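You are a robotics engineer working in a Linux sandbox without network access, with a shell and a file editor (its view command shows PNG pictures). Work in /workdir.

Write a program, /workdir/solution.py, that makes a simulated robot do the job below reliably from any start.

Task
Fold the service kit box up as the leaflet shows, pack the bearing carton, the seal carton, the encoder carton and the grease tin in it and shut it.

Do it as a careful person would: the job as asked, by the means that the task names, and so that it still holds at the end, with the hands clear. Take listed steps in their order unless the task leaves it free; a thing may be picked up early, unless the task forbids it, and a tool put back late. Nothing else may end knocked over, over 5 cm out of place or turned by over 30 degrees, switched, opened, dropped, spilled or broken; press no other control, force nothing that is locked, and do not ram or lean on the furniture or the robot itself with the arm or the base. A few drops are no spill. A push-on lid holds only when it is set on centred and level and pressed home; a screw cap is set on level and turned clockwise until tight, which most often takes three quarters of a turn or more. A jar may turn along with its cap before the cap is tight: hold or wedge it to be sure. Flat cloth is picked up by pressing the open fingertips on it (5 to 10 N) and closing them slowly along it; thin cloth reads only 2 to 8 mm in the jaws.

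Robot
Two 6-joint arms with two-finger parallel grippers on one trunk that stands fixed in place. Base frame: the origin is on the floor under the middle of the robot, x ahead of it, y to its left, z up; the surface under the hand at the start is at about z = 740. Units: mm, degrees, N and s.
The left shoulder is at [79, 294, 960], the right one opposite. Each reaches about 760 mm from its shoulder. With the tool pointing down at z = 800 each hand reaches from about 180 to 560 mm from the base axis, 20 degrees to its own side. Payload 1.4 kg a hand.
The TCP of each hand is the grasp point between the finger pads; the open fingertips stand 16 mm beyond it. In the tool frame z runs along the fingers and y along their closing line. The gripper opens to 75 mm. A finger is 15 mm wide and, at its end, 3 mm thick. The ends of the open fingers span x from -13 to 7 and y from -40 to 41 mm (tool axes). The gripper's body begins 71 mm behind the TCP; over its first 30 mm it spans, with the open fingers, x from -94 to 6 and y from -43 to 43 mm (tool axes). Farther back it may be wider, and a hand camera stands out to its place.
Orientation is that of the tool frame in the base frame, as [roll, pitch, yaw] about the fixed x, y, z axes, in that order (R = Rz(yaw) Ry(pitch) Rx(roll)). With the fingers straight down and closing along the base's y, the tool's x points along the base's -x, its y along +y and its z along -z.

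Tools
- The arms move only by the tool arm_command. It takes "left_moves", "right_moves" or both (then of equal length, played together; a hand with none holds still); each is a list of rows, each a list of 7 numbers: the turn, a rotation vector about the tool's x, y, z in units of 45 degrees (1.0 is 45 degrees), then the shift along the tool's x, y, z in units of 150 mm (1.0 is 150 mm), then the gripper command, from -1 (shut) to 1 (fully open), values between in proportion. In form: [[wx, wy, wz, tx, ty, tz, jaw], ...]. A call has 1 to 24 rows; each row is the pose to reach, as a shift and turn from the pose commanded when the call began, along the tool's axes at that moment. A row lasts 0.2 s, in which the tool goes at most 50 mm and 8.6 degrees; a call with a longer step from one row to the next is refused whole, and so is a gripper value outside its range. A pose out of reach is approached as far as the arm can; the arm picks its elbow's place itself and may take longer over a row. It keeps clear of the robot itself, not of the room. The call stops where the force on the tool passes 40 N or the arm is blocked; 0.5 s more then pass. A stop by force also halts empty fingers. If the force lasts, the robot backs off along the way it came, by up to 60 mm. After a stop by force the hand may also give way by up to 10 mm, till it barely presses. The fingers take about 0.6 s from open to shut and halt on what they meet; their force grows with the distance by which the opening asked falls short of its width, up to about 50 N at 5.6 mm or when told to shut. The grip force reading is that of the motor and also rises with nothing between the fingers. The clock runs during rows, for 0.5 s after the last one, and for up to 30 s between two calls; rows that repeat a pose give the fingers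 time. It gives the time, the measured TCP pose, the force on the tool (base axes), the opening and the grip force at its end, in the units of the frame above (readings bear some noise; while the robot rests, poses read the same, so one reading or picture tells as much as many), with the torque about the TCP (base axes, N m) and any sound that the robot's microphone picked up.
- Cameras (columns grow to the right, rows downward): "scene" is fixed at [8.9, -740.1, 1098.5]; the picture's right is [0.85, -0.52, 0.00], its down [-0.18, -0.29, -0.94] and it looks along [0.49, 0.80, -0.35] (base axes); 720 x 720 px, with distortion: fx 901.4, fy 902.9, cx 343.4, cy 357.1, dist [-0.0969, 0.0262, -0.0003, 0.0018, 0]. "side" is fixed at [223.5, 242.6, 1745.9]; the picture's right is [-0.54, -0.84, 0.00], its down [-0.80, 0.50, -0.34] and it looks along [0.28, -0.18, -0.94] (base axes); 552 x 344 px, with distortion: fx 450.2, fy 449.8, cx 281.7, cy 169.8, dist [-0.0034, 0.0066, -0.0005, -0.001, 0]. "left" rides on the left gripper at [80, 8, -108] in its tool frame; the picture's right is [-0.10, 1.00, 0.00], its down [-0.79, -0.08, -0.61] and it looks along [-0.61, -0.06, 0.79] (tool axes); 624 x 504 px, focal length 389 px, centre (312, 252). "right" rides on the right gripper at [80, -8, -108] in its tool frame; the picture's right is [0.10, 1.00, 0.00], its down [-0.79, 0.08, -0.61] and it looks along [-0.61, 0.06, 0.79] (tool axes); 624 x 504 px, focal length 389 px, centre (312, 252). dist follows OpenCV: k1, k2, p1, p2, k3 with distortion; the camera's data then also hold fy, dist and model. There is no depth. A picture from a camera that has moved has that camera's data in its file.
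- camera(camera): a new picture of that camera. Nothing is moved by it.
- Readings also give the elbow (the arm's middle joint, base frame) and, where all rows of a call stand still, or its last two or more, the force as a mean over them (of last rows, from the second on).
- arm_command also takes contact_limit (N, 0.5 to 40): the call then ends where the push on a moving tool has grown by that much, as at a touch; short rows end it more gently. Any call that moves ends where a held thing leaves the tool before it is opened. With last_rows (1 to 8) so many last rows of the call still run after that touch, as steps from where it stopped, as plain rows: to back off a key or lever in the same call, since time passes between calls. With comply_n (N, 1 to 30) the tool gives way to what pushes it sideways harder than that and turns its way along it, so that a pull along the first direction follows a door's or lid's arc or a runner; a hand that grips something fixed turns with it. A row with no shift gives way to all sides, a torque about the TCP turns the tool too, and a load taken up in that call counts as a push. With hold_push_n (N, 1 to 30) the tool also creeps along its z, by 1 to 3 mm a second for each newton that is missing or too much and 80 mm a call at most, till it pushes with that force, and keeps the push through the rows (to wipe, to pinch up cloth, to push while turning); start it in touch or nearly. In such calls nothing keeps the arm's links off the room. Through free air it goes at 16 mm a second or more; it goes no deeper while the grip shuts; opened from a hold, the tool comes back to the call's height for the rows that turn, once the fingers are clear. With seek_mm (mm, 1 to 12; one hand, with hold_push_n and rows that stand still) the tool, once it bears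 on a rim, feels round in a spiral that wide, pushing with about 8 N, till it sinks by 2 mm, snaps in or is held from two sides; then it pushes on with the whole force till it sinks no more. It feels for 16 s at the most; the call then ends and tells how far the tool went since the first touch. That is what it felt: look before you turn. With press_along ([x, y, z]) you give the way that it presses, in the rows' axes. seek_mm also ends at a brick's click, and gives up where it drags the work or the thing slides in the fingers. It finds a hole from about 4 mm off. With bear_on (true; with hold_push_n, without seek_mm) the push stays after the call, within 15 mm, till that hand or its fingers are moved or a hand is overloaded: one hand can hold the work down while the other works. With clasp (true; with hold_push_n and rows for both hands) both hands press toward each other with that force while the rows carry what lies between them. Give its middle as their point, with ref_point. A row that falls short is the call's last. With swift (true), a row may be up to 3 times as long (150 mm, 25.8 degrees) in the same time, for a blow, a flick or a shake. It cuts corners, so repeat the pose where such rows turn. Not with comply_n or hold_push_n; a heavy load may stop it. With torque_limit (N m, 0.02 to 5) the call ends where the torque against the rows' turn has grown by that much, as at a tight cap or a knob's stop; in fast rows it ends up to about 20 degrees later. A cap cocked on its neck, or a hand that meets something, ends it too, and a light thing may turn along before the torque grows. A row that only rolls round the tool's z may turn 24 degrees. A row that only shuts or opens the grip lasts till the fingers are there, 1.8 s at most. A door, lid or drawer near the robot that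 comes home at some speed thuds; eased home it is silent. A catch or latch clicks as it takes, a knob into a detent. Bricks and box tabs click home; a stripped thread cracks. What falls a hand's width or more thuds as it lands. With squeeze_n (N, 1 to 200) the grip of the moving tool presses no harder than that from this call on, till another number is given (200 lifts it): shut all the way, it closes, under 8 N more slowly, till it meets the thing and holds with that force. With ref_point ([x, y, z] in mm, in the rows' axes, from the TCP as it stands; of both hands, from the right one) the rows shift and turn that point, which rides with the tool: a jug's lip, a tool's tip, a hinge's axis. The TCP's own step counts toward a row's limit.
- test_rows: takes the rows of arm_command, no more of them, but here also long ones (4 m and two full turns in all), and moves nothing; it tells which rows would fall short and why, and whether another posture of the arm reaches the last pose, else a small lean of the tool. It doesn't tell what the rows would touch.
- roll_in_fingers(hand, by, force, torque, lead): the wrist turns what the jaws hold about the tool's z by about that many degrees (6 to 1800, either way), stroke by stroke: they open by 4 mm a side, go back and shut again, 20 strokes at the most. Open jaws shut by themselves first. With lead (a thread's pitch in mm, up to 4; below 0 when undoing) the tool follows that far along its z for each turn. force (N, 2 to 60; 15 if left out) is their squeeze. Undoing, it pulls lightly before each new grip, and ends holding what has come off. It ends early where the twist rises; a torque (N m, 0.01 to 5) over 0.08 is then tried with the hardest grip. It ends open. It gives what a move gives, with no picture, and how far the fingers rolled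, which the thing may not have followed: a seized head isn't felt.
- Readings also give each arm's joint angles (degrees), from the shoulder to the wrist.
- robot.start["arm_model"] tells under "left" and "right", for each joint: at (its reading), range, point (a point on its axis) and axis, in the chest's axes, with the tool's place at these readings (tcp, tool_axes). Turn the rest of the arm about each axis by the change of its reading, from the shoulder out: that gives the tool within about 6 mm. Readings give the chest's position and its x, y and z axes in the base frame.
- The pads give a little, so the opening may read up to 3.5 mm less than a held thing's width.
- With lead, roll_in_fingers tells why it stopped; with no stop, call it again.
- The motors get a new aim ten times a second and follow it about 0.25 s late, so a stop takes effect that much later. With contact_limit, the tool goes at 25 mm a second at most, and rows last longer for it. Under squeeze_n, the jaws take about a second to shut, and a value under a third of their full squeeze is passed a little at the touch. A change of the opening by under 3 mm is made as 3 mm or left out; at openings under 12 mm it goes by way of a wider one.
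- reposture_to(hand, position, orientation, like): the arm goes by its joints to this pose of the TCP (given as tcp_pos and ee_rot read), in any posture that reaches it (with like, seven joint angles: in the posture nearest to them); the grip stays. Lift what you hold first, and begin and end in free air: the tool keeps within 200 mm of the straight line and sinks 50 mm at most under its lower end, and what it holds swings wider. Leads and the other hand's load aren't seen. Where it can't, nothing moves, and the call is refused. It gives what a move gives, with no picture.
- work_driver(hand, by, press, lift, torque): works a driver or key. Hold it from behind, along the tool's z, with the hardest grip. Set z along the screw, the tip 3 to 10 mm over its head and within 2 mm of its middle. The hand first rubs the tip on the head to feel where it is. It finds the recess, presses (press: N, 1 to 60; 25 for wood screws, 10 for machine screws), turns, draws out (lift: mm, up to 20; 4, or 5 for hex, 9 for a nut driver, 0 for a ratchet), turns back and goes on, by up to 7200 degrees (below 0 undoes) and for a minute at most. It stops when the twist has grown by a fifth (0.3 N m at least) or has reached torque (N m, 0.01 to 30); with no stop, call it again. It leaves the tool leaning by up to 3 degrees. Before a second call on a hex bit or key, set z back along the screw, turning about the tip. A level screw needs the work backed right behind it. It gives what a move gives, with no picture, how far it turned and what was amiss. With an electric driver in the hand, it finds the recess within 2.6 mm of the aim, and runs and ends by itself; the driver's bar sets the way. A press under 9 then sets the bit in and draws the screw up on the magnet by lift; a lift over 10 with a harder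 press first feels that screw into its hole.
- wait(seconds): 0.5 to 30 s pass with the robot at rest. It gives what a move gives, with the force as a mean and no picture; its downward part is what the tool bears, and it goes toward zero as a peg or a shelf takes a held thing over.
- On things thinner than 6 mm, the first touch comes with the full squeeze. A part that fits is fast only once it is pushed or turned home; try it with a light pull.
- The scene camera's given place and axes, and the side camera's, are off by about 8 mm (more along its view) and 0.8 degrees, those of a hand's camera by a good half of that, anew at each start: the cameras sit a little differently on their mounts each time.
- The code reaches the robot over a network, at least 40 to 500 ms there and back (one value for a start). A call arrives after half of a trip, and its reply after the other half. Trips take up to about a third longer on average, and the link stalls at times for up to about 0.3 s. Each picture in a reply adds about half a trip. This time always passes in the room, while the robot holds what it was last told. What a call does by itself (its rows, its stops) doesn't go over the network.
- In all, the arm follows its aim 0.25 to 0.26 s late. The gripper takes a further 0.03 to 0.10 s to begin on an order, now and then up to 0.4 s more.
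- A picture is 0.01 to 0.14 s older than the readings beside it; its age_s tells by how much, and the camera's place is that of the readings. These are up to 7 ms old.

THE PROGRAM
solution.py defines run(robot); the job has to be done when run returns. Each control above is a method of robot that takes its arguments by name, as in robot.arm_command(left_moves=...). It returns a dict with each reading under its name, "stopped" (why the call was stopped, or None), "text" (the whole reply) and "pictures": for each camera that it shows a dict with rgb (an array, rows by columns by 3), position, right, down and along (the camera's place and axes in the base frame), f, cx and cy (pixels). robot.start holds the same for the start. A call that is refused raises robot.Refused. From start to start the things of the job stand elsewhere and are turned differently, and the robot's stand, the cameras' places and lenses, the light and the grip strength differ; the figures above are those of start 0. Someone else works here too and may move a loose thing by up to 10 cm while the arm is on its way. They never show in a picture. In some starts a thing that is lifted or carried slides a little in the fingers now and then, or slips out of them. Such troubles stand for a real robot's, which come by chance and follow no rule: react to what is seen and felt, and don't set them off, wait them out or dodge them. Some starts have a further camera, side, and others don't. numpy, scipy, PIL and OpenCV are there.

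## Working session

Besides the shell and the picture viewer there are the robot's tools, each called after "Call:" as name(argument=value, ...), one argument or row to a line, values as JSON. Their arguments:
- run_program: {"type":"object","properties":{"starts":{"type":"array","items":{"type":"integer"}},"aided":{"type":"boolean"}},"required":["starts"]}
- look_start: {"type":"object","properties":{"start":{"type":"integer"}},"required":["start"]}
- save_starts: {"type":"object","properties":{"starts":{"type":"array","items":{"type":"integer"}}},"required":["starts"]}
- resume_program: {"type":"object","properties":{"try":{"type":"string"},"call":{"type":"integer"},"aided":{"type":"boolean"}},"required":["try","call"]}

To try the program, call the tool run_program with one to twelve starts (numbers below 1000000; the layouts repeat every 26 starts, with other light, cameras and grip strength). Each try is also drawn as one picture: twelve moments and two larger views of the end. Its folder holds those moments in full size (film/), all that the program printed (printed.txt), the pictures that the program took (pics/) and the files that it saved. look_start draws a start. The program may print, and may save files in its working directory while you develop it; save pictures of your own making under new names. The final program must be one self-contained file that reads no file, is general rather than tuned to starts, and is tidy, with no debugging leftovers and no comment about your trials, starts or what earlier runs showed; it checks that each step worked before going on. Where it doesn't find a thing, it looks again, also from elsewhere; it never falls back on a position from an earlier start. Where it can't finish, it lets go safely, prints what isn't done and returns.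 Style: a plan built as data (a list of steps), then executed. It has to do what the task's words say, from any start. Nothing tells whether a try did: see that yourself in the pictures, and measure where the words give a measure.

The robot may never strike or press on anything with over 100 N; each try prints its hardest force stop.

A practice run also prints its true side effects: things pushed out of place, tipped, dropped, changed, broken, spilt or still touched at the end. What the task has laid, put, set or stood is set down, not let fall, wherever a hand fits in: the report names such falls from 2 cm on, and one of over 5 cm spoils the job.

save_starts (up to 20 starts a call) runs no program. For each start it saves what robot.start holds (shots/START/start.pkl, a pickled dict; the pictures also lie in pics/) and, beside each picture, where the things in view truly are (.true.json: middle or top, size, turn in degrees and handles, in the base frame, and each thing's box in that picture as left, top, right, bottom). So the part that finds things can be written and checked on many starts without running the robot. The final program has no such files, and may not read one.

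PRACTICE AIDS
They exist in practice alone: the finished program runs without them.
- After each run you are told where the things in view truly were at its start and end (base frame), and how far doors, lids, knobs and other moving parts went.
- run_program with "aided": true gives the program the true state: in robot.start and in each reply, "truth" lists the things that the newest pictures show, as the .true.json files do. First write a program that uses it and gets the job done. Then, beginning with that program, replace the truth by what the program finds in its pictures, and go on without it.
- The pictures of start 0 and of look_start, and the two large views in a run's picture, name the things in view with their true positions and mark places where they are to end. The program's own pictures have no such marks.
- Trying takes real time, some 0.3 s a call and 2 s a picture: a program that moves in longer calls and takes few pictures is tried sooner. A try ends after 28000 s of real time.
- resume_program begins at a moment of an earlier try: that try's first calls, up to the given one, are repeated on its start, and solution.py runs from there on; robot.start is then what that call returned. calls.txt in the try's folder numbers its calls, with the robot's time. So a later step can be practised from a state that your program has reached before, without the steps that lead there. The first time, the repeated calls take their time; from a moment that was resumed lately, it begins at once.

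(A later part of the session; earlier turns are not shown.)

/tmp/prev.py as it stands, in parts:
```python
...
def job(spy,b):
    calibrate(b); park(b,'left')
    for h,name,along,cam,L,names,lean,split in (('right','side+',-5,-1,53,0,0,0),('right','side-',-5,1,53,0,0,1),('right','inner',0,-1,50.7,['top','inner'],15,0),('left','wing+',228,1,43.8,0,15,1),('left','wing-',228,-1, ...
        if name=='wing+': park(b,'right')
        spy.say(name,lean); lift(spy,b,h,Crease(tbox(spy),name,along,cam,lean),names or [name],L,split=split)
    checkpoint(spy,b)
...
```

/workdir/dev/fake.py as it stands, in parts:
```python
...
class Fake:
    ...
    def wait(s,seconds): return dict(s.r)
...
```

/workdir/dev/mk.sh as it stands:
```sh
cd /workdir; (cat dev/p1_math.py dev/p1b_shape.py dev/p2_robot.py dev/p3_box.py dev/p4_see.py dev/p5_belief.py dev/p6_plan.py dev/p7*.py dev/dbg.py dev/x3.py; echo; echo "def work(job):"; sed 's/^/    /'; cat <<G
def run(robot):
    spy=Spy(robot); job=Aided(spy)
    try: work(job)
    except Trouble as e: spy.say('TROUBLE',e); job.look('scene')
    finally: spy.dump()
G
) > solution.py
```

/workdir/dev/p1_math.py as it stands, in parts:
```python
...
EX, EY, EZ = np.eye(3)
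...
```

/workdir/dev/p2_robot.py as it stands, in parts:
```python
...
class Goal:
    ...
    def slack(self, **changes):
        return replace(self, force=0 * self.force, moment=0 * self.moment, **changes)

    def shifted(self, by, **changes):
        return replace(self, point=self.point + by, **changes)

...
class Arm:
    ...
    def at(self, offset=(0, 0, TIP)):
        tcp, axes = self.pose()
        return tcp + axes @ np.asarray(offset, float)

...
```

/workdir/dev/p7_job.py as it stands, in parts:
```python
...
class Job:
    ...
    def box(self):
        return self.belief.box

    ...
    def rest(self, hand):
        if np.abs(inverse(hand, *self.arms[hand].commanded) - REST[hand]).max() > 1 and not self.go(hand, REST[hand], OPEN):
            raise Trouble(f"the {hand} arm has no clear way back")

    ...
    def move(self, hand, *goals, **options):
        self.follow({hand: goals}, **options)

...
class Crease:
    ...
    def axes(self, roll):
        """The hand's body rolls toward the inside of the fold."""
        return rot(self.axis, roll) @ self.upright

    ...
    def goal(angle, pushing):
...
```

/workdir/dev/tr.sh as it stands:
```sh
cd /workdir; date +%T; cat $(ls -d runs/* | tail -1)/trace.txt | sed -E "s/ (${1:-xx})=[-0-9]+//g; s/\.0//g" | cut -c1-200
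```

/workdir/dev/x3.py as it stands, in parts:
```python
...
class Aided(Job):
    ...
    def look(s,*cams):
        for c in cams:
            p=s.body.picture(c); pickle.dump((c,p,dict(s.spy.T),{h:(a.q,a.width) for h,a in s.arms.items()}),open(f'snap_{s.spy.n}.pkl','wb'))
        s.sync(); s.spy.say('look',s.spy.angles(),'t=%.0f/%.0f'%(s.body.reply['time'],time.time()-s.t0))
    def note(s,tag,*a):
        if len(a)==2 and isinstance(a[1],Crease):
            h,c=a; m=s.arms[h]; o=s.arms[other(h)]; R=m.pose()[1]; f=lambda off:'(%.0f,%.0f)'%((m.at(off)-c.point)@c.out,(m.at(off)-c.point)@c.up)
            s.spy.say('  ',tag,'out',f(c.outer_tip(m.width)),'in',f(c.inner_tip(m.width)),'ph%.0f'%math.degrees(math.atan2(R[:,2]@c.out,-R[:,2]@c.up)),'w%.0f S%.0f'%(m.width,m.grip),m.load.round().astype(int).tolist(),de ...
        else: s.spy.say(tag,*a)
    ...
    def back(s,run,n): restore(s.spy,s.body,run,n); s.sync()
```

```bash
cd /workdir; bash dev/tr.sh 'lfe|rfe|fw|wt|iw|ls|rs|lbe|rbe|llw|rlw' | cut -c1-130 | awk '$1>580'
```

```text
582 look bw=90 l=11 lf=68 box [393, -111, 741] 2 0 t=961/15
582   slope 104 [ 0. -3. -1.] [ 2.  2. -3.] [-3.  3.  1.]
584 look bw=90 l=27 lf=68 box [394, -111, 741] 1 0 t=962/17
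584   slope 120 [-1. -3. -0.] [ 1.  0. -4.] [-3.  4.  2.]
586 look bw=90 l=43 lf=67 box [394, -111, 741] 1 0 t=964/18
586   slope 135 [-1. -1.  0.] [ 1. -0. -4.] [-3.  3.  3.]
586 CHECKPOINT 586
589 look bw=90 l=54 lf=67 box [394, -112, 741] 1 0 t=966/20
589   slope 144 [1. 0. 1.] [ 1. -0. -3.] [-3.  5.  2.]
591 look bw=90 l=61 lf=67 box [394, -112, 741] 1 0 t=967/21
591   slope 150 [1. 0. 1.] [ 2.  0. -2.] [-1.  1.  3.]
593 look bw=90 l=67 lf=67 box [394, -112, 741] 1 0 t=968/23
593   slope 155 [1. 1. 2.] [ 2.  0. -1.] [-4.  5.  4.]
596 CHECKPOINT 596
598 look bw=90 l=67 lf=76 box [394, -112, 741] 1 0 t=972/26
598     arc [ -0. -88.  68.] [0, -88, 66] [-1, 26, 75] [ 0. -3. -2.] [-5.  4.  2.]
600 look bw=90 l=61 lf=108 box [394, -118, 741] 1 0 t=973/27
600     arc [  0. -74.  68.] [-0, -68, 71] [-1, 19, 84] [ 2. -2.  0.] [-1.  3.  1.]
602 look bw=90 l=59 lf=134 box [394, -121, 741] 1 0 t=974/29
602     arc [ -0. -61.  68.] [-0, -49, 76] [-2, 16, 86] [ 5. -5. -1.] [1. 3. 2.]
604 look bw=90 l=59 lf=131 box [394, -121, 741] 1 0 t=976/31
604     arc [ -0. -61.  68.] [-0, -53, 73] [-2, 17, 86] [-2. -0.  2.] [1. 2. 2.]
606 look bw=90 l=60 lf=132 box [394, -123, 741] 1 0 t=977/32
606     arc [ -0. -61.  68.] [-0, -54, 71] [-3, 15, 83] [-1. -1.  1.] [-5.  8.  6.]
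608 look bw=90 l=62 lf=132 box [394, -126, 741] 1 0 t=978/34
608     arc [  0. -62.  68.] [-1, -58, 67] [-2, 13, 79] [-1. -0. -1.] [-3.  6.  9.]
610 look bw=90 l=67 lf=124 box [395, -128, 741] 1 0 t=980/36
610     arc [  0. -65.  68.] [-0, -70, 61] [1, 13, 72] [ 2. -2. -4.] [-3.  5. 11.]
612 look bw=88 l=95 lf=86 box [396, -124, 741] 1 0 t=982/38
612     free [1, -122, 66] [7, 23, 47] [-2.  1. -0.] [ 0. -2.  8.]
612 CHECKPOINT 612
613    ! stopped in row 14 (left hand): the arm was blocked (hand on something outside); the commanded pose is now the measured on
613 TROUBLE stopped in row 14 (left hand): the arm was blocked (hand on something outside); the commanded pose is now the measured
614 look bw=88 l=92 lf=88 box [394, -126, 741] 2 0 t=986/42
```

```bash
cd /workdir; cat > tmp/body.txt <<'E'
job.back('071',612)
a=job.arms['left']; g=a.goal.slack(point=a.at(a.goal.offset))
job.move('left',g,g.shifted(70*EZ+30*job.box.axes[:,1]))
say=lambda: job.note([job.spy.T[n]['now'] for n in('back wall','lid','lid flap')])
job.look('side'); say()
job.rest('left'); job.rest('right'); job.look('scene'); say()
for k in range(2): job.body.robot.wait(seconds=30); job.look('side'); say()
E
bash dev/mk.sh < tmp/body.txt
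```

```text
(no output)
```

Call:
resume_program(
  try="071_start17",
  call=612,
  aided=true,
)

```text
start 17: the program ran to its end; ended at 1053 s after 9 calls; force stops 0; side effects: none; picture: runs/072_start17/film.png
truly, at the start (base frame, mm): service kit box middle [391.0, -77.0, 741.0], turned 0.0 degrees; bearing carton middle [302.0, -438.0, 748.0], turned 109.0 degrees; service kit box inside top [391.0, -75.0, 743.0], turned 0.0 degrees; seal carton middle [438.0, -441.0, 748.0], turned -105.0 degrees; encoder carton middle [551.0, 367.0, 749.0], turned 67.0 degrees; grease tin middle [265.0, 311.0, 749.0], turned 45.0 degrees; service kit box left back ear middle [273.0, 31.0, 741.0], turned to 0.0 degrees (shut 90.0, open 0.0); service kit box left lid wing middle [284.0, 138.0, 741.0], turned to 0.0 degrees (shut 90.0, open 0.0); service kit box back wall middle [391.0, 31.0, 741.0], turned to -0.0 degrees (shut 90.0, open 0.0); service kit box left side middle [272.0, -76.0, 741.0], turned to 0.0 degrees (shut 90.0, open 0.0); service kit box lid middle [391.0, 134.0, 741.0], turned to 0.0 degrees (shut 90.0, open 0.0); service kit box left front ear middle [272.0, -184.0, 741.0], turned to -0.0 degrees (shut 90.0, open 0.0); service kit box front wall middle [390.0, -185.0, 741.0], turned to -0.0 degrees (shut 90.0, open 0.0); service kit box wall top middle [390.0, -215.0, 741.0], turned to -0.0 degrees (shut 90.0, open 0.0); service kit box inner wall middle [390.0, -244.0, 741.0], turned to -0.0 degrees (shut 90.0, open 0.0); service kit box lid flap middle [391.0, 233.0, 741.0], turned to 0.0 degrees (shut 90.0, open 0.0)
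truly, at the end (base frame, mm): service kit box middle [396.0, -124.0, 741.0], turned 1.0 degrees; service kit box inside top [396.0, -122.0, 743.0], turned 1.0 degrees; service kit box wall top middle [397.0, -202.0, 795.0], turned to 79.3 degrees (shut 90.0, open 0.0); service kit box front wall middle [397.0, -205.0, 768.0], turned to 89.6 degrees (shut 90.0, open 0.0); service kit box inner wall middle [397.0, -198.0, 770.0], turned to 99.8 degrees (shut 90.0, open 0.0); service kit box lid flap middle [397.0, -194.0, 766.0], turned to 85.1 degrees (shut 90.0, open 0.0); service kit box lid middle [396.0, -117.0, 791.0], turned to 94.7 degrees (shut 90.0, open 0.0); service kit box left side middle [305.0, -125.0, 768.0], turned to 90.9 degrees (shut 90.0, open 0.0); service kit box left lid wing middle [308.0, -121.0, 771.0], turned to 89.1 degrees (shut 90.0, open 0.0); service kit box right lid wing middle [483.0, -118.0, 771.0], turned to 88.5 degrees (shut 90.0, open 0.0); service kit box right side middle [487.0, -122.0, 768.0], turned to 90.4 degrees (shut 90.0, open 0.0); service kit box back wall middle [394.0, -41.0, 768.0], turned to 87.8 degrees (shut 90.0, open 0.0)
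truly, parts that move: service kit box left back ear turns from 90 (shut) to 0 (open) degrees: 0 at the start, 0 to 90.1 on the way, 89.5 at the end; service kit box left lid wing turns from 90 (shut) to 0 (open) degrees: 0 at the start, 0 to 89.7 on the way, 89.1 at the end; service kit box back wall turns from 90 (shut) to 0 (open) degrees: -0 at the start, -0 to 90.5 on the way, 87.8 at the end; service kit box left side turns from 90 (shut) to 0 (open) degrees: 0 at the start, 0 to 91 on the way, 90.9 at the end; service kit box lid turns from 90 (shut) to 0 (open) degrees: 0 at the start, -0.3 to 94.7 on the way, 94.7 at the end; service kit box left front ear turns from 90 (shut) to 0 (open) degrees: -0 at the start, -0 to -0 on the way, -0 at the end; service kit box front wall turns from 90 (shut) to 0 (open) degrees: -0 at the start, -0 to 89.6 on the way, 89.6 at the end; service kit box wall top turns from 90 (shut) to 0 (open) degrees: -0 at the start, -0 to 79.3 on the way, 79.3 at the end
```

```bash
cd /workdir; bash dev/tr.sh 'lfe|rfe|fw|wt|iw|ls|rs|lbe|rbe|llw|rlw' | cut -c1-130 | awk '$1>580'
```

```text
614 look bw=88 l=95 lf=85 box [396, -124, 741] 1 0 t=984/2
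614 [87.8, 94.7, 85.1]
617 look bw=88 l=95 lf=85 box [396, -124, 741] 1 0 t=991/5
617 [87.8, 94.7, 85.1]
619 look bw=88 l=95 lf=85 box [396, -124, 741] 1 0 t=991/12
619 [87.8, 94.7, 85.1]
621 look bw=88 l=95 lf=85 box [396, -124, 741] 1 0 t=991/19
621 [87.8, 94.7, 85.1]
```

```bash
cd /workdir; ls; wc -l dev/*.py; cat dev/mk.sh; cat tmp/body.txt
```

```text
dev
pics
runs
shots
solution.py
start0
tmp
    15 dev/cal1.py
    38 dev/cal2.py
    11 dev/cal3.py
    20 dev/coll.py
    66 dev/core0.py
    39 dev/dbg.py
    55 dev/exp0.py
    25 dev/fake.py
    21 dev/kin0.py
     6 dev/lg.py
    36 dev/old_shape.py
   127 dev/p1_math.py
    43 dev/p1b_shape.py
   180 dev/p2_robot.py
    87 dev/p3_box.py
   153 dev/p4_see.py
   136 dev/p5_belief.py
   131 dev/p6_plan.py
   348 dev/p7_job.py
    55 dev/p7b_twist.py
   115 dev/p7c_hem.py
   175 dev/p7d_lid.py
    49 dev/p7e_pack.py
    16 dev/sheet.py
    26 dev/util.py
    20 dev/vis.py
    46 dev/x1.py
   124 dev/x2.py
    30 dev/x3.py
  2193 total
cd /workdir; (cat dev/p1_math.py dev/p1b_shape.py dev/p2_robot.py dev/p3_box.py dev/p4_see.py dev/p5_belief.py dev/p6_plan.py dev/p7*.py dev/dbg.py dev/x3.py; echo; echo "def work(job):"; sed 's/^/    /'; cat <<G
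def run(robot):
    spy=Spy(robot); job=Aided(spy)
    try: work(job)
    except Trouble as e: spy.say('TROUBLE',e); job.look('scene')
    finally: spy.dump()
G
) > solution.py
job.back('071',612)
a=job.arms['left']; g=a.goal.slack(point=a.at(a.goal.offset))
job.move('left',g,g.shifted(70*EZ+30*job.box.axes[:,1]))
say=lambda: job.note([job.spy.T[n]['now'] for n in('back wall','lid','lid flap')])
job.look('side'); say()
job.rest('left'); job.rest('right'); job.look('scene'); say()
for k in range(2): job.body.robot.wait(seconds=30); job.look('side'); say()
```

```bash
cd /workdir/dev; cat p1_math.py p1b_shape.py p2_robot.py
```

```text
import math
import re
from dataclasses import dataclass, field, fields, replace
from itertools import product

import cv2
import numpy as np
from scipy.spatial.transform import Rotation

EX, EY, EZ = np.eye(3)
HANDS = ("left", "right")


# ---------------------------------------------------------------- geometry

def vec(*values):
    return np.array(values, float)


def unit(v):
    return np.asarray(v, float) / np.linalg.norm(v)


def sind(a):
    return np.sin(np.radians(a))


def cosd(a):
    return np.cos(np.radians(a))


def rot(axis, degrees):
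    """Rotation matrix about a unit axis; an array of angles gives a stack."""
    x, y, z = axis
    k = np.array([[0, -z, y], [z, 0, -x], [-y, x, 0.0]])
    a = np.radians(degrees)[..., None, None]
    return np.eye(3) + np.sin(a) * k + (1 - np.cos(a)) * (k @ k)


def turn_of(matrix):
    return np.degrees(Rotation.from_matrix(matrix).as_rotvec())


def turned_by(turn):
    return Rotation.from_rotvec(np.radians(turn)).as_matrix()


def wrap(degrees):
    return (degrees + 180.0) % 360.0 - 180.0


def heading(v):
    return math.degrees(math.atan2(v[1], v[0]))


def apply(matrices, vectors):
    return np.einsum("...ij,...j->...i", matrices, vectors)


def tool_axes(facing, lean=0.0, roll=0.0):
    """Fingers down with the camera side toward the heading `facing`. The hand's body
    then leans toward the camera side by `lean`, and to the left of it by `roll`."""
    return rot(EZ, facing) @ rot(EX, -roll) @ rot(EY, lean) @ np.diag([1.0, -1.0, -1.0])


# -------------------------------------------------------------- kinematics

ARM_BASE = {"left": vec(60, 300, 960), "right": vec(60, -300, 960)}
SHOULDER_OFFSET, UPPER_ARM, WRIST_LINK = 20.0, 264.0, 74.0
FOREARM = vec(245, 0, 60)
WRIST_IN_TOOL = vec(-44, 0, -166.3)
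TOOL_AT_REST = np.diag([-1.0, 1.0, -1.0])
JOINT_LOW = vec(-145, -88, 24, -88, -88, -118)
JOINT_HIGH = vec(145, 118, 175, 88, 88, 118)
JOINT_STIFFNESS = vec(80, 80, 80, 20, 10, 10)  # N m / rad


def chain(hand, q):
    """Places and axes of the six joints, and the pose of the TCP."""
    q = np.asarray(q, float)
    r1 = rot(EZ, q[..., 0])
    r2 = r1 @ rot(EY, q[..., 1])
    r3 = r2 @ rot(EY, q[..., 2] - 90)
    r4 = r3 @ rot(EY, q[..., 3] - 90)
    r5 = r4 @ rot(EX, -q[..., 4])
    axes = r5 @ rot(EZ, -q[..., 5]) @ TOOL_AT_REST
    shoulder = ARM_BASE[hand] + SHOULDER_OFFSET * r1[..., 0]
    elbow = shoulder + UPPER_ARM * r2[..., 2]
    knuckle = elbow + r3 @ FOREARM
    wrist = knuckle - WRIST_LINK * r4[..., 2]
    places = np.stack([ARM_BASE[hand] + 0 * wrist, shoulder, elbow, knuckle, wrist, wrist], -2)
    pitch = r1[..., 1]
    spins = np.stack([r1[..., 2], pitch, pitch, pitch, -r4[..., 0], -r5[..., 2]], -2)
    return places, spins, wrist - axes @ WRIST_IN_TOOL, axes


def forward(hand, q):
    return chain(hand, q)[2:]


def inverse(hand, tcp, axes):
    """Joint angles for a pose. Beyond reach the elbow angle runs on below its range."""
    w = tcp + axes @ WRIST_IN_TOOL - ARM_BASE[hand]
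    q1 = np.degrees(np.arctan2(w[..., 1], w[..., 0]))
    m = rot(EZ, -q1) @ axes @ TOOL_AT_REST
    q5 = np.degrees(np.arcsin(np.clip(m[..., 1, 2], -1, 1)))
    pitch = np.degrees(np.arctan2(m[..., 0, 2], m[..., 2, 2]))
    q6 = np.degrees(np.arctan2(-m[..., 1, 0], m[..., 1, 1]))
    out = np.hypot(w[..., 0], w[..., 1]) - SHOULDER_OFFSET + WRIST_LINK * sind(pitch)
    up = w[..., 2] + WRIST_LINK * cosd(pitch)
    fore, span = np.linalg.norm(FOREARM), np.hypot(out, up)
    cos_bend = (span ** 2 - UPPER_ARM ** 2 - fore ** 2) / (2 * UPPER_ARM * fore)
    bend = np.degrees(np.arccos(np.clip(cos_bend, -1, 1)))
    q2 = np.degrees(np.arctan2(out, up) - np.arctan2(fore * sind(bend), UPPER_ARM + fore * cosd(bend)))
    q3 = bend + heading(FOREARM[::2])
    q4 = wrap(pitch + 180 - q2 - q3)
    return np.stack([q1, q2, q3 - np.maximum(span - UPPER_ARM - fore, 0) / 3, q4, q5, q6], -1)


def joint_room(q):
    """Degrees left to the nearest end of a joint's range."""
    return np.minimum(q - JOINT_LOW, JOINT_HIGH - q).min(-1)


def joint_torques(hand, q, point, force, moment):
    places, spins = chain(hand, q)[:2]
    return apply(np.cross(spins, point[..., None, :] - places), force) / 1000 + apply(spins, moment)


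# ------------------------------------------------------ the robot's shape
# The arm is a string of balls. Finger and hand balls are given as x, (y,) z, radius in the tool frame.

TIP_BALLS = np.array([(1, 13, 2), (3, 3, 3), (-12, 4, 3), (2, -8, 4), (-22, -6, 4)], float)
FINGER_BALLS = np.array([(1, -19, 5), (-1, -31, 7), (-4, -46, 10), (-36, -18, 5), (-52, -30, 6),
                         (-70, -42, 7), (-87, -48, 8), (-22, -30, 7), (-30, -46, 10), (-55, -48, 9)], float)
HAND_BALLS = np.array([(x, y, -78, 14) for x in (-80, -56, -32, -8) for y in (-30, 0, 30)]
                      + [(-44, 0, z, 32) for z in (-112, -140, -168)]
                      + [(15, 0, -128, 10), (48, 0, -128, 10), (84, 0, -124, 22)], float)
JAW_BALLS = np.array([(x, s, z, r) for group in (TIP_BALLS, FINGER_BALLS) for x, z, r in group for s in (-1, 1)])
RADII = np.r_[JAW_BALLS[:, 3], HAND_BALLS[:, 3], [36] * 3, [30] * 2, [38], [31] * 6, [40] * 2, [35] * 6]
TIPS, FINGERS, HAND, UPPER = np.s_[:10], np.s_[10:30], np.s_[:51], np.s_[-8:]
BEYOND_TIPS, BEYOND_FINGERS, BELOW_ELBOW = np.s_[10:], np.s_[30:], np.s_[:54]
OUTERMOST = np.r_[2, 3, 14, 15, 22, 23, 30, 32, 33, 35, 36, 38, 39, 41:59]


def balls(hand, q, jaw):
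    places, spins, tcp, axes = chain(hand, q)
    shoulder, elbow, knuckle, wrist = (places[..., k, :] for k in (1, 2, 3, 4))
    out = -spins[..., 4, :]
    crank = elbow + rot(EZ, q[..., 0]) @ rot(EY, q[..., 1] + q[..., 2] - 90) @ vec(60, 0, 60)
    tool = np.broadcast_to(np.vstack([JAW_BALLS, HAND_BALLS])[:, :3], q.shape[:-1] + (48, 3)).copy()
    tool[..., :30, 1] *= np.asarray(jaw)[..., None] / 2 + JAW_BALLS[:, 3]
    arm = [wrist + d * out for d in (10, 42, 72)] + [wrist + 60 * out + s * (knuckle - wrist - 60 * out) for s in (0.35, 0.7)]
    arm += [knuckle + s * (crank - knuckle) for s in np.arange(7) / 7] + [crank]
    arm += [elbow + s * (shoulder - elbow) for s in np.arange(7) / 6]
    return np.concatenate([tool @ np.swapaxes(axes, -1, -2) + tcp[..., None, :], np.stack(arm, -2)], -2)


def ball_gaps(a, b, part_a=np.s_[:], part_b=np.s_[:]):
    """The narrowest gap between two strings of balls."""
    a, b = a[..., part_a, :].astype(np.float32), b[..., part_b, :].astype(np.float32)
    squares = (a * a).sum(-1)[..., None] + (b * b).sum(-1)[..., None, :] - 2 * a @ np.swapaxes(b, -1, -2)
    return (np.sqrt(np.maximum(squares, 0)) - (RADII[part_a, None] + RADII[part_b]).astype(np.float32)).min((-1, -2))


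def trunk_gap(points):
    """The gap to the space that the robot keeps free round its stand."""
    front = np.where(np.arange(len(RADII)) < len(JAW_BALLS), 176, 160)[BELOW_ELBOW]
    ahead, above = points[..., BELOW_ELBOW, 0] - front, points[..., BELOW_ELBOW, 2] - 920
    return (np.hypot(np.maximum(ahead, 0), np.maximum(above, 0)) - RADII[BELOW_ELBOW]).min(-1)


# ------------------------------------------------------------------ motion

OPEN, TIP = 75.0, 16.0
WORK_MIDDLE = vec(400, 0, 750)


def true_pose(hand, q, error):
    """The TCP's pose, given the errors of the six readings and of the arm's mount."""
    tcp, axes = forward(hand, q + error[:6])
    tilt = turned_by(error[9:12])
    return (tcp - WORK_MIDDLE) @ tilt.T + WORK_MIDDLE + error[6:9], tilt @ axes


class Trouble(Exception):
    """A step did not go as planned."""


@dataclass
class Goal:
    """A point of the tool, where it is to be, and the force it is to exert there."""
    point: np.ndarray
    axes: np.ndarray
    jaw: float
    offset: np.ndarray = field(default_factory=lambda: vec(0, 0, TIP))
    force: np.ndarray = field(default_factory=lambda: np.zeros(3))
    moment: np.ndarray = field(default_factory=lambda: np.zeros(3))

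    @property
    def tcp(self):
        return self.point - apply(self.axes, self.offset)

    @classmethod
    def stack(cls, goals):
        return cls(*(np.array([getattr(g, f.name) for g in goals], float) for f in fields(cls)))

    def slack(self, **changes):
        return replace(self, force=0 * self.force, moment=0 * self.moment, **changes)

    def shifted(self, by, **changes):
        return replace(self, point=self.point + by, **changes)

    def toward(self, other, share):
        mix = lambda a, b: a + (b - a) * share
        offset = mix(self.offset, other.offset)
        axes = self.axes @ turned_by(turn_of(self.axes.T @ other.axes) * share)
        return Goal(mix(self.point, other.point), axes, mix(self.jaw, other.jaw), offset,
                    mix(self.force, other.force), mix(self.moment, other.moment))


class Arm:
    """One arm: what it was last told, what it reads, and how far the readings are off."""

    def __init__(self, name, reply):
        self.name = name
        self.error = np.zeros(12)
        self.read(reply)
        self.commanded = (self.read_tcp, self.read_axes)
        self.jaw = min(self.width, OPEN)
        self.settle()

    def read(self, reply):
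        get = lambda key: np.array(reply[f"{self.name}_{key}"], float)
        self.read_tcp = get("tcp_pos")
        self.read_axes = Rotation.from_euler("xyz", get("ee_rot"), degrees=True).as_matrix()
        self.q = inverse(self.name, self.read_tcp, self.read_axes)
        self.width, self.grip = float(get("grip_width")), float(get("finger_force"))
        self.load = get("ft_force")

    def pose(self):
        return true_pose(self.name, self.q, self.error)

    def at(self, offset=(0, 0, TIP)):
        tcp, axes = self.pose()
        return tcp + axes @ np.asarray(offset, float)

    def settle(self):
        """Take the commanded pose as the start of the next path."""
        tcp, axes = true_pose(self.name, inverse(self.name, *self.commanded), self.error)
        self.goal = Goal(tcp + TIP * axes[:, 2], axes, self.jaw)

    def joints_for(self, goal):
        back = turned_by(-self.error[9:])
        tcp, point = ((p - WORK_MIDDLE - self.error[6:9]) @ back.T + WORK_MIDDLE for p in (goal.tcp, goal.point))
        q = inverse(self.name, tcp, back @ goal.axes)
        torques = joint_torques(self.name, q, point, goal.force, goal.moment)
        return q - self.error[:6] + np.degrees(torques / JOINT_STIFFNESS)

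    def exerted(self, offset=(0, 0, TIP)):
        """Force at a point of the tool that best explains how the arm trails its command."""
        torques = np.radians(inverse(self.name, *self.commanded) - self.q) * JOINT_STIFFNESS
        places, spins, tcp, axes = chain(self.name, self.q)
        levers = np.cross(spins, tcp + axes @ np.asarray(offset, float) - places) / 1000
        trust = vec(1, 1, 1, 4, 4, 4)
        return np.linalg.lstsq(levers * trust[:, None], torques * trust, rcond=None)[0]


class Body:
    """Both arms and the cameras."""

    def __init__(self, robot):
        self.robot = robot
        self.reply = robot.start
        self.arms = {h: Arm(h, robot.start) for h in HANDS}
        self.sounds = []

    def picture(self, camera):
        return self.robot.camera(camera=camera)["pictures"][camera]

    def paced(self, stops, step, turn):
        """Rows through the stops, given as (joint angles, jaw) per hand, none of them too long."""
        rows = {h: [(inverse(h, *self.arms[h].commanded), self.arms[h].jaw)] for h in stops}
        for k in range(max(map(len, stops.values()))):
            legs = {h: (rows[h][-1], s[min(k, len(s) - 1)]) for h, s in stops.items()}
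            count = 1
            for h, ((a, _), (b, _)) in legs.items():
                tcp, axes = forward(h, np.clip(np.linspace(a, b, 21), JOINT_LOW, JOINT_HIGH))
                turns = turn_of(axes[:-1].transpose(0, 2, 1) @ axes[1:])
                count = max(count, math.ceil(20 * np.linalg.norm(np.diff(tcp, axis=0), axis=1).max() / step),
                            math.ceil(20 * np.linalg.norm(turns, axis=1).max() / turn))
            for h, ((a, jaw_a), (b, jaw_b)) in legs.items():
                rows[h] += zip(np.linspace(a, b, count + 1)[1:], np.linspace(jaw_a, jaw_b, count + 1)[1:])
        return {h: r[1:] for h, r in rows.items()}

    def play(self, stops, step=45.0, turn=8.0, carrying=False, **options):
        """Run the hands through their stops together. True if they got to the end."""
        while all(stops.values()):
            rows, moves, last = self.paced(stops, step, turn), {}, {}
            for h, r in rows.items():
                tcp0, axes0 = self.arms[h].commanded
                moves[f"{h}_moves"] = []
                for q, jaw in r[:24]:
                    tcp, axes = forward(h, np.clip(q, JOINT_LOW, JOINT_HIGH))
                    row = [*turn_of(axes0.T @ axes) / 45, *axes0.T @ (tcp - tcp0) / 150,
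                           np.clip(2 * jaw / OPEN - 1, -1, 1)]
                    moves[f"{h}_moves"].append([float(x) for x in row])
                    last[h] = (tcp, axes), jaw
            self.reply = reply = self.robot.arm_command(**moves, **options)
            self.sounds += re.findall(r"click|thud|crack", "".join(re.findall(r"heard:.*", reply["text"])))
            short = [h for h in rows if f"{h} hand out of reach" in reply["text"]]
            for h, arm in self.arms.items():
                arm.read(reply)
                if h in rows:
                    arm.commanded, arm.jaw = last[h]
                    if reply["stopped"] or h in short:
                        arm.commanded = (arm.read_tcp, arm.read_axes)
            slipped = re.search(r"row (\d+).*held thing left", reply["stopped"] or "")
            if short or reply["stopped"] and (carrying or not slipped):
                for h in rows:
                    self.arms[h].settle()
                return False
            done = min(int(slipped[1]), len(r) - 1) if slipped else 24
            stops = {h: r[done:] for h, r in rows.items()}
        return True

    def follow(self, paths, step=30.0, turn=6.0, hold=0, **options):
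        """Move the hands through their goals together, on straight lines."""
        stops = {h: [] for h in paths}
        for k in range(max(map(len, paths.values()))):
            legs = {h: (self.arms[h].goal, p[min(k, len(p) - 1)]) for h, p in paths.items()}
            count = 1
            for h, (a, b) in legs.items():
                (p0, r0), (p1, r1) = (forward(h, self.arms[h].joints_for(g)) for g in (a, b))
                count = max(count, math.ceil(np.linalg.norm(p1 - p0) / step),
                            math.ceil(np.linalg.norm(turn_of(r0.T @ r1)) / turn))
            for h, (a, b) in legs.items():
                goals = [a.toward(b, (i + 1) / count) for i in range(count)]
                stops[h] += [(self.arms[h].joints_for(g), g.jaw) for g in goals]
                self.arms[h].goal = b
        return self.play({h: s + s[-1:] * hold for h, s in stops.items()}, 48.0, 8.4, **options)

    def move(self, hand, *goals, **options):
        return self.follow({hand: goals}, **options)

    def swing(self, targets):
        """Move the hands to goals through free air, joint by joint."""
        for h, goal in targets.items():
            self.arms[h].goal = goal
        return self.play({h: [(self.arms[h].joints_for(g), g.jaw)] for h, g in targets.items()})
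```

```bash
cd /workdir/dev; cat p3_box.py p6_plan.py
```

```text
# ---------------------------------------------------------- the box's shape
# Box frame: origin in the middle of the floor, u across, v toward the lid.

TABLE, CARD = 740.0, 3.0
HALF_U, HALF_V, WALL = 91.5, 81.6, 53.0
EAR_V, ROLL_V, LID_V, FLAP_V, WING_U = 78.2, 141.5, 134.6, 287.4, 87.0


@dataclass
class Panel:
    parent: str
    pivot: np.ndarray
    axis: np.ndarray
    outline: np.ndarray


def make_panels():
    def panel(parent, pivot, axis, outline):
        points = np.array([(*p, 0) for p in outline], float)
        if np.cross(points, np.roll(points, -1, 0))[:, 2].sum() < 0:
            points = points[::-1]
        return Panel(parent, vec(*pivot, 0), np.asarray(axis, float), points)

    def both_halves(half):
        return half + [(-u, v) for u, v in reversed(half)]

    panels = {
        "floor": panel("", (0, 0), EX, both_halves([(HALF_U, -HALF_V), (HALF_U, HALF_V)])),
        "front": panel("floor", (0, -HALF_V), -EX, both_halves([(HALF_U, -HALF_V), (HALF_U, -LID_V)])),
        "top": panel("front", (0, -LID_V), -EX, both_halves([(89, -LID_V), (89, -ROLL_V)])),
        "inner": panel("top", (0, -ROLL_V), -EX, both_halves(
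            [(89, -ROLL_V), (86.5, -192.2), (68, -192.2), (66, -195), (36, -195), (34, -192.2)])),
        "back": panel("floor", (0, HALF_V), EX, both_halves([(HALF_U, HALF_V), (HALF_U, LID_V)])),
        "lid": panel("back", (0, LID_V), EX, both_halves([(WING_U, LID_V), (WING_U, FLAP_V)])),
        "flap": panel("lid", (0, FLAP_V), EX, both_halves([(82, FLAP_V), (70, 331.8)])),
    }
    ear = [(94, EAR_V), (142.6, EAR_V), (142.6, 118.7), (132.6, 139), (94, 139)]
    wing = [(WING_U, 140.5), (102.5, 148), (119, 167.2), (130.8, 192), (130.8, 264.5), (WING_U, 282)]
    for s, mark in ((1, "+"), (-1, "-")):
        side = [(HALF_U, -EAR_V), (HALF_U + WALL, -EAR_V), (HALF_U + WALL, EAR_V), (HALF_U, EAR_V)]
        panels["side" + mark] = panel("floor", (s * HALF_U, 0), -s * EY, [(s * u, v) for u, v in side])
        panels["wing" + mark] = panel("lid", (s * WING_U, 0), -s * EY, [(s * u, v) for u, v in wing])
        for t, end in ((-1, "front"), (1, "back")):
            panels[f"{end} ear{mark}"] = panel("side" + mark, (0, t * EAR_V), t * EX, [(s * u, t * v) for u, v in ear])
    return panels


PANELS = make_panels()


@dataclass
class Box:
    """Where the box lies and how far each crease is folded."""
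    centre: np.ndarray
    yaw: float
    angles: dict = field(default_factory=lambda: dict.fromkeys(PANELS, 0.0))

    @property
    def axes(self):
        return rot(EZ, self.yaw)

    def at(self, u, v, height=0.0):
        """A place given from the floor's upper face."""
        return vec(*self.centre, TABLE + CARD) + self.axes @ vec(u, v, height)

    def folded(self, angles):
        return replace(self, angles={**self.angles, **angles})

    def frames(self):
        out = {"": (self.axes, vec(*self.centre, TABLE + CARD / 2))}
        for name, p in PANELS.items():
            (r, t), own = out[p.parent], rot(p.axis, self.angles[name])
            out[name] = r @ own, t + r @ (p.pivot - own @ p.pivot)
        return out

    def on(self, name, u, v, height=0.0):
        """Where a point of the flat blank has gone with its panel."""
        r, t = self.frames()[name]
        return r @ vec(u, v, height) + t

    def slabs(self):
        """Both faces of each panel, as corner lists."""
        frames = self.frames()
        return {n: np.array([(p.outline + k * CARD / 2 * EZ) @ frames[n][0].T + frames[n][1] for k in (1, -1)])
                for n, p in PANELS.items()}


# ---------------------------------------------------------------- planning

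@dataclass
class Block:
    """Something in the room that the arms keep clear of."""
    centre: np.ndarray
    axes: np.ndarray
    half: np.ndarray

    def gaps(self, points):
        beyond = np.maximum(np.abs((points - self.centre) @ self.axes) - self.half, 0)
        return np.sqrt((beyond * beyond).sum(-1))


def panel_blocks(box, without=()):
    blocks = []
    for name, (r, t) in list(box.frames().items())[1:]:
        low, high = PANELS[name].outline.min(0), PANELS[name].outline.max(0)
        if name not in without:
            blocks.append(Block(r @ (low + high) / 2 + t, r, (high - low + CARD * EZ) / 2))
    return blocks


@dataclass
class Way:
    """One way for a hand to do its part: the poses it passes, and how unwelcome the way is."""
    hand: str
    goals: list
    cost: float = 0.0
    detail: object = None
    balls: np.ndarray = None


def unease(gap, scale=8.0):
    """Small where there is room to spare, and prohibitive where there is none."""
    return np.exp(-np.maximum(gap, 0) / scale) * 3 + (gap < 0) * (10 - gap)


PROHIBITIVE, MOST_GIVE = 10.0, 115.0
REST = {"left": vec(5, 8, 88, 80, 0, 0), "right": vec(-5, 8, 88, 80, 0, 0)}


def other(hand):
    return HANDS[1 - HANDS.index(hand)]


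def self_unease(told):
    return unease(trunk_gap(told) - 6) + unease(ball_gaps(told, told, HAND, UPPER) - 10)


def room_unease(points, blocks, part=BEYOND_TIPS):
    points, radii = points[..., part, :], RADII[part]
    gaps = points[..., 2] - TABLE
    for block in blocks:
        gaps = np.minimum(gaps, block.gaps(points))
    return unease((gaps - radii).min(-1) - 2, 5.0)


def rank(body, ways, blocks, most=400):
    """The ways that are in reach and clear of everything, the best first."""
    ranked = []
    for hand in HANDS:
        own = [w for w in ways if w.hand == hand]
        if not own:
            continue
        goals = Goal.stack([Goal.stack(w.goals) for w in own])
        told, true = body.arms[hand].joints_for(goals), inverse(hand, goals.tcp, goals.axes)
        slack = body.arms[hand].joints_for(goals.slack())
        room = np.minimum(joint_room(told), joint_room(slack)).min(1)
        give = np.linalg.norm(forward(hand, told)[0] - forward(hand, slack)[0], axis=-1).max(1)
        cost = np.array([w.cost for w in own]) + unease(room - 1, 5.0) + unease(MOST_GIVE - give, 10.0)
        keep = np.array([k for k in np.argsort(cost)[:3 * most] if room[k] > 1], int)
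        if len(keep):
            points = [balls(hand, q[keep], goals.jaw[keep]) for q in (told, true)]
            cost = cost[keep] + self_unease(points[0]).max(1) + room_unease(points[1], blocks).max(1)
            ranked += [replace(own[k], cost=c, balls=np.concatenate([p, q]))
                       for k, c, p, q in zip(keep, cost, *points) if c < PROHIBITIVE]
    return sorted(ranked, key=lambda w: w.cost)[:most]


def best_pair(workers, helpers, extra=lambda worker, helper: 0.0):
    """The two ways, one for each hand, that go together best."""
    best, lowest = None, np.inf
    for worker in workers:
        costs = np.array([worker.cost + w.cost + extra(worker, w) if w.hand != worker.hand else np.inf for w in helpers])
        able = np.nonzero(costs < min(lowest, PROHIBITIVE))[0]
        if len(able):
            theirs = np.array([helpers[k].balls for k in able])
            gaps = np.min([ball_gaps(own, theirs, OUTERMOST, OUTERMOST) for own in worker.balls], (0, 2))
            costs = costs[able] + unease(gaps - 10, 12.0)
            if costs.min() < min(lowest, PROHIBITIVE):
                best, lowest = (worker, helpers[able[costs.argmin()]]), costs.min()
    if best is None:
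        raise Trouble("the two hands do not both get there")
    return best


def route(body, hand, end, jaw, blocks):
    """Joint angles to pass on a clear way to `end`, or None."""
    arm, idle = body.arms[hand], body.arms[other(hand)]
    start, chance = inverse(hand, *arm.commanded), np.random.default_rng(0)
    still = balls(idle.name, np.array([idle.q, inverse(idle.name, *idle.commanded)]), vec(idle.jaw, idle.jaw))

    def trouble(q):
        told, true = balls(hand, q, jaw), balls(hand, q + arm.error[:6], jaw) + arm.error[6:9]
        crowding = unease(ball_gaps(told[..., None, :, :], still, OUTERMOST, OUTERMOST).min(-1) - 12)
        return self_unease(told) + crowding + room_unease(true, blocks, np.s_[:])

    def excess(q):
        """Only near its ends may the way be as tight as they are."""
        allowed = 1.5
        for tight, pose in zip(trouble(np.array([start, end])), (start, end)):
            near = np.linalg.norm(forward(hand, q)[0] - forward(hand, pose)[0], axis=-1) < 25
            allowed = np.maximum(allowed, (tight + 0.5) * near)
        return trouble(q) - allowed

    raised = lambda q, by: q + by * vec(0, -1, 0.1, 0.9, 0, 0)
    tries = [[(start, end)], [(raised(start, a), raised(end, b)) for a, b in product((6, 12, 20, 30), repeat=2)]]
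    for spread in (8, 12, 25, 40):
        tries.append([tuple(raised(q, 14) + chance.normal(0, spread, 6) * (0.7, 0.5, 0.6, 0.8, 0.7, 1) for q in (start, end))
                      for _ in range(30)])
    for vias in tries:
        corners = np.clip([(start, *via, end) for via in vias], JOINT_LOW + 1, JOINT_HIGH - 1)
        worst = excess(np.linspace(corners[:, :-1], corners[:, 1:], 12, axis=2)).max((1, 2))
        length = np.abs(np.diff(corners, axis=1)).max(2).sum(1)
        for k in np.argsort(worst + length / 60):
            if worst[k] <= 0 and excess(np.linspace(corners[k, :-1], corners[k, 1:], 60, axis=1)).max() <= 0.3:
                return [q for q, before in zip(corners[k, 1:], corners[k]) if np.abs(q - before).max() > 0.1] or [end]
    return None
```

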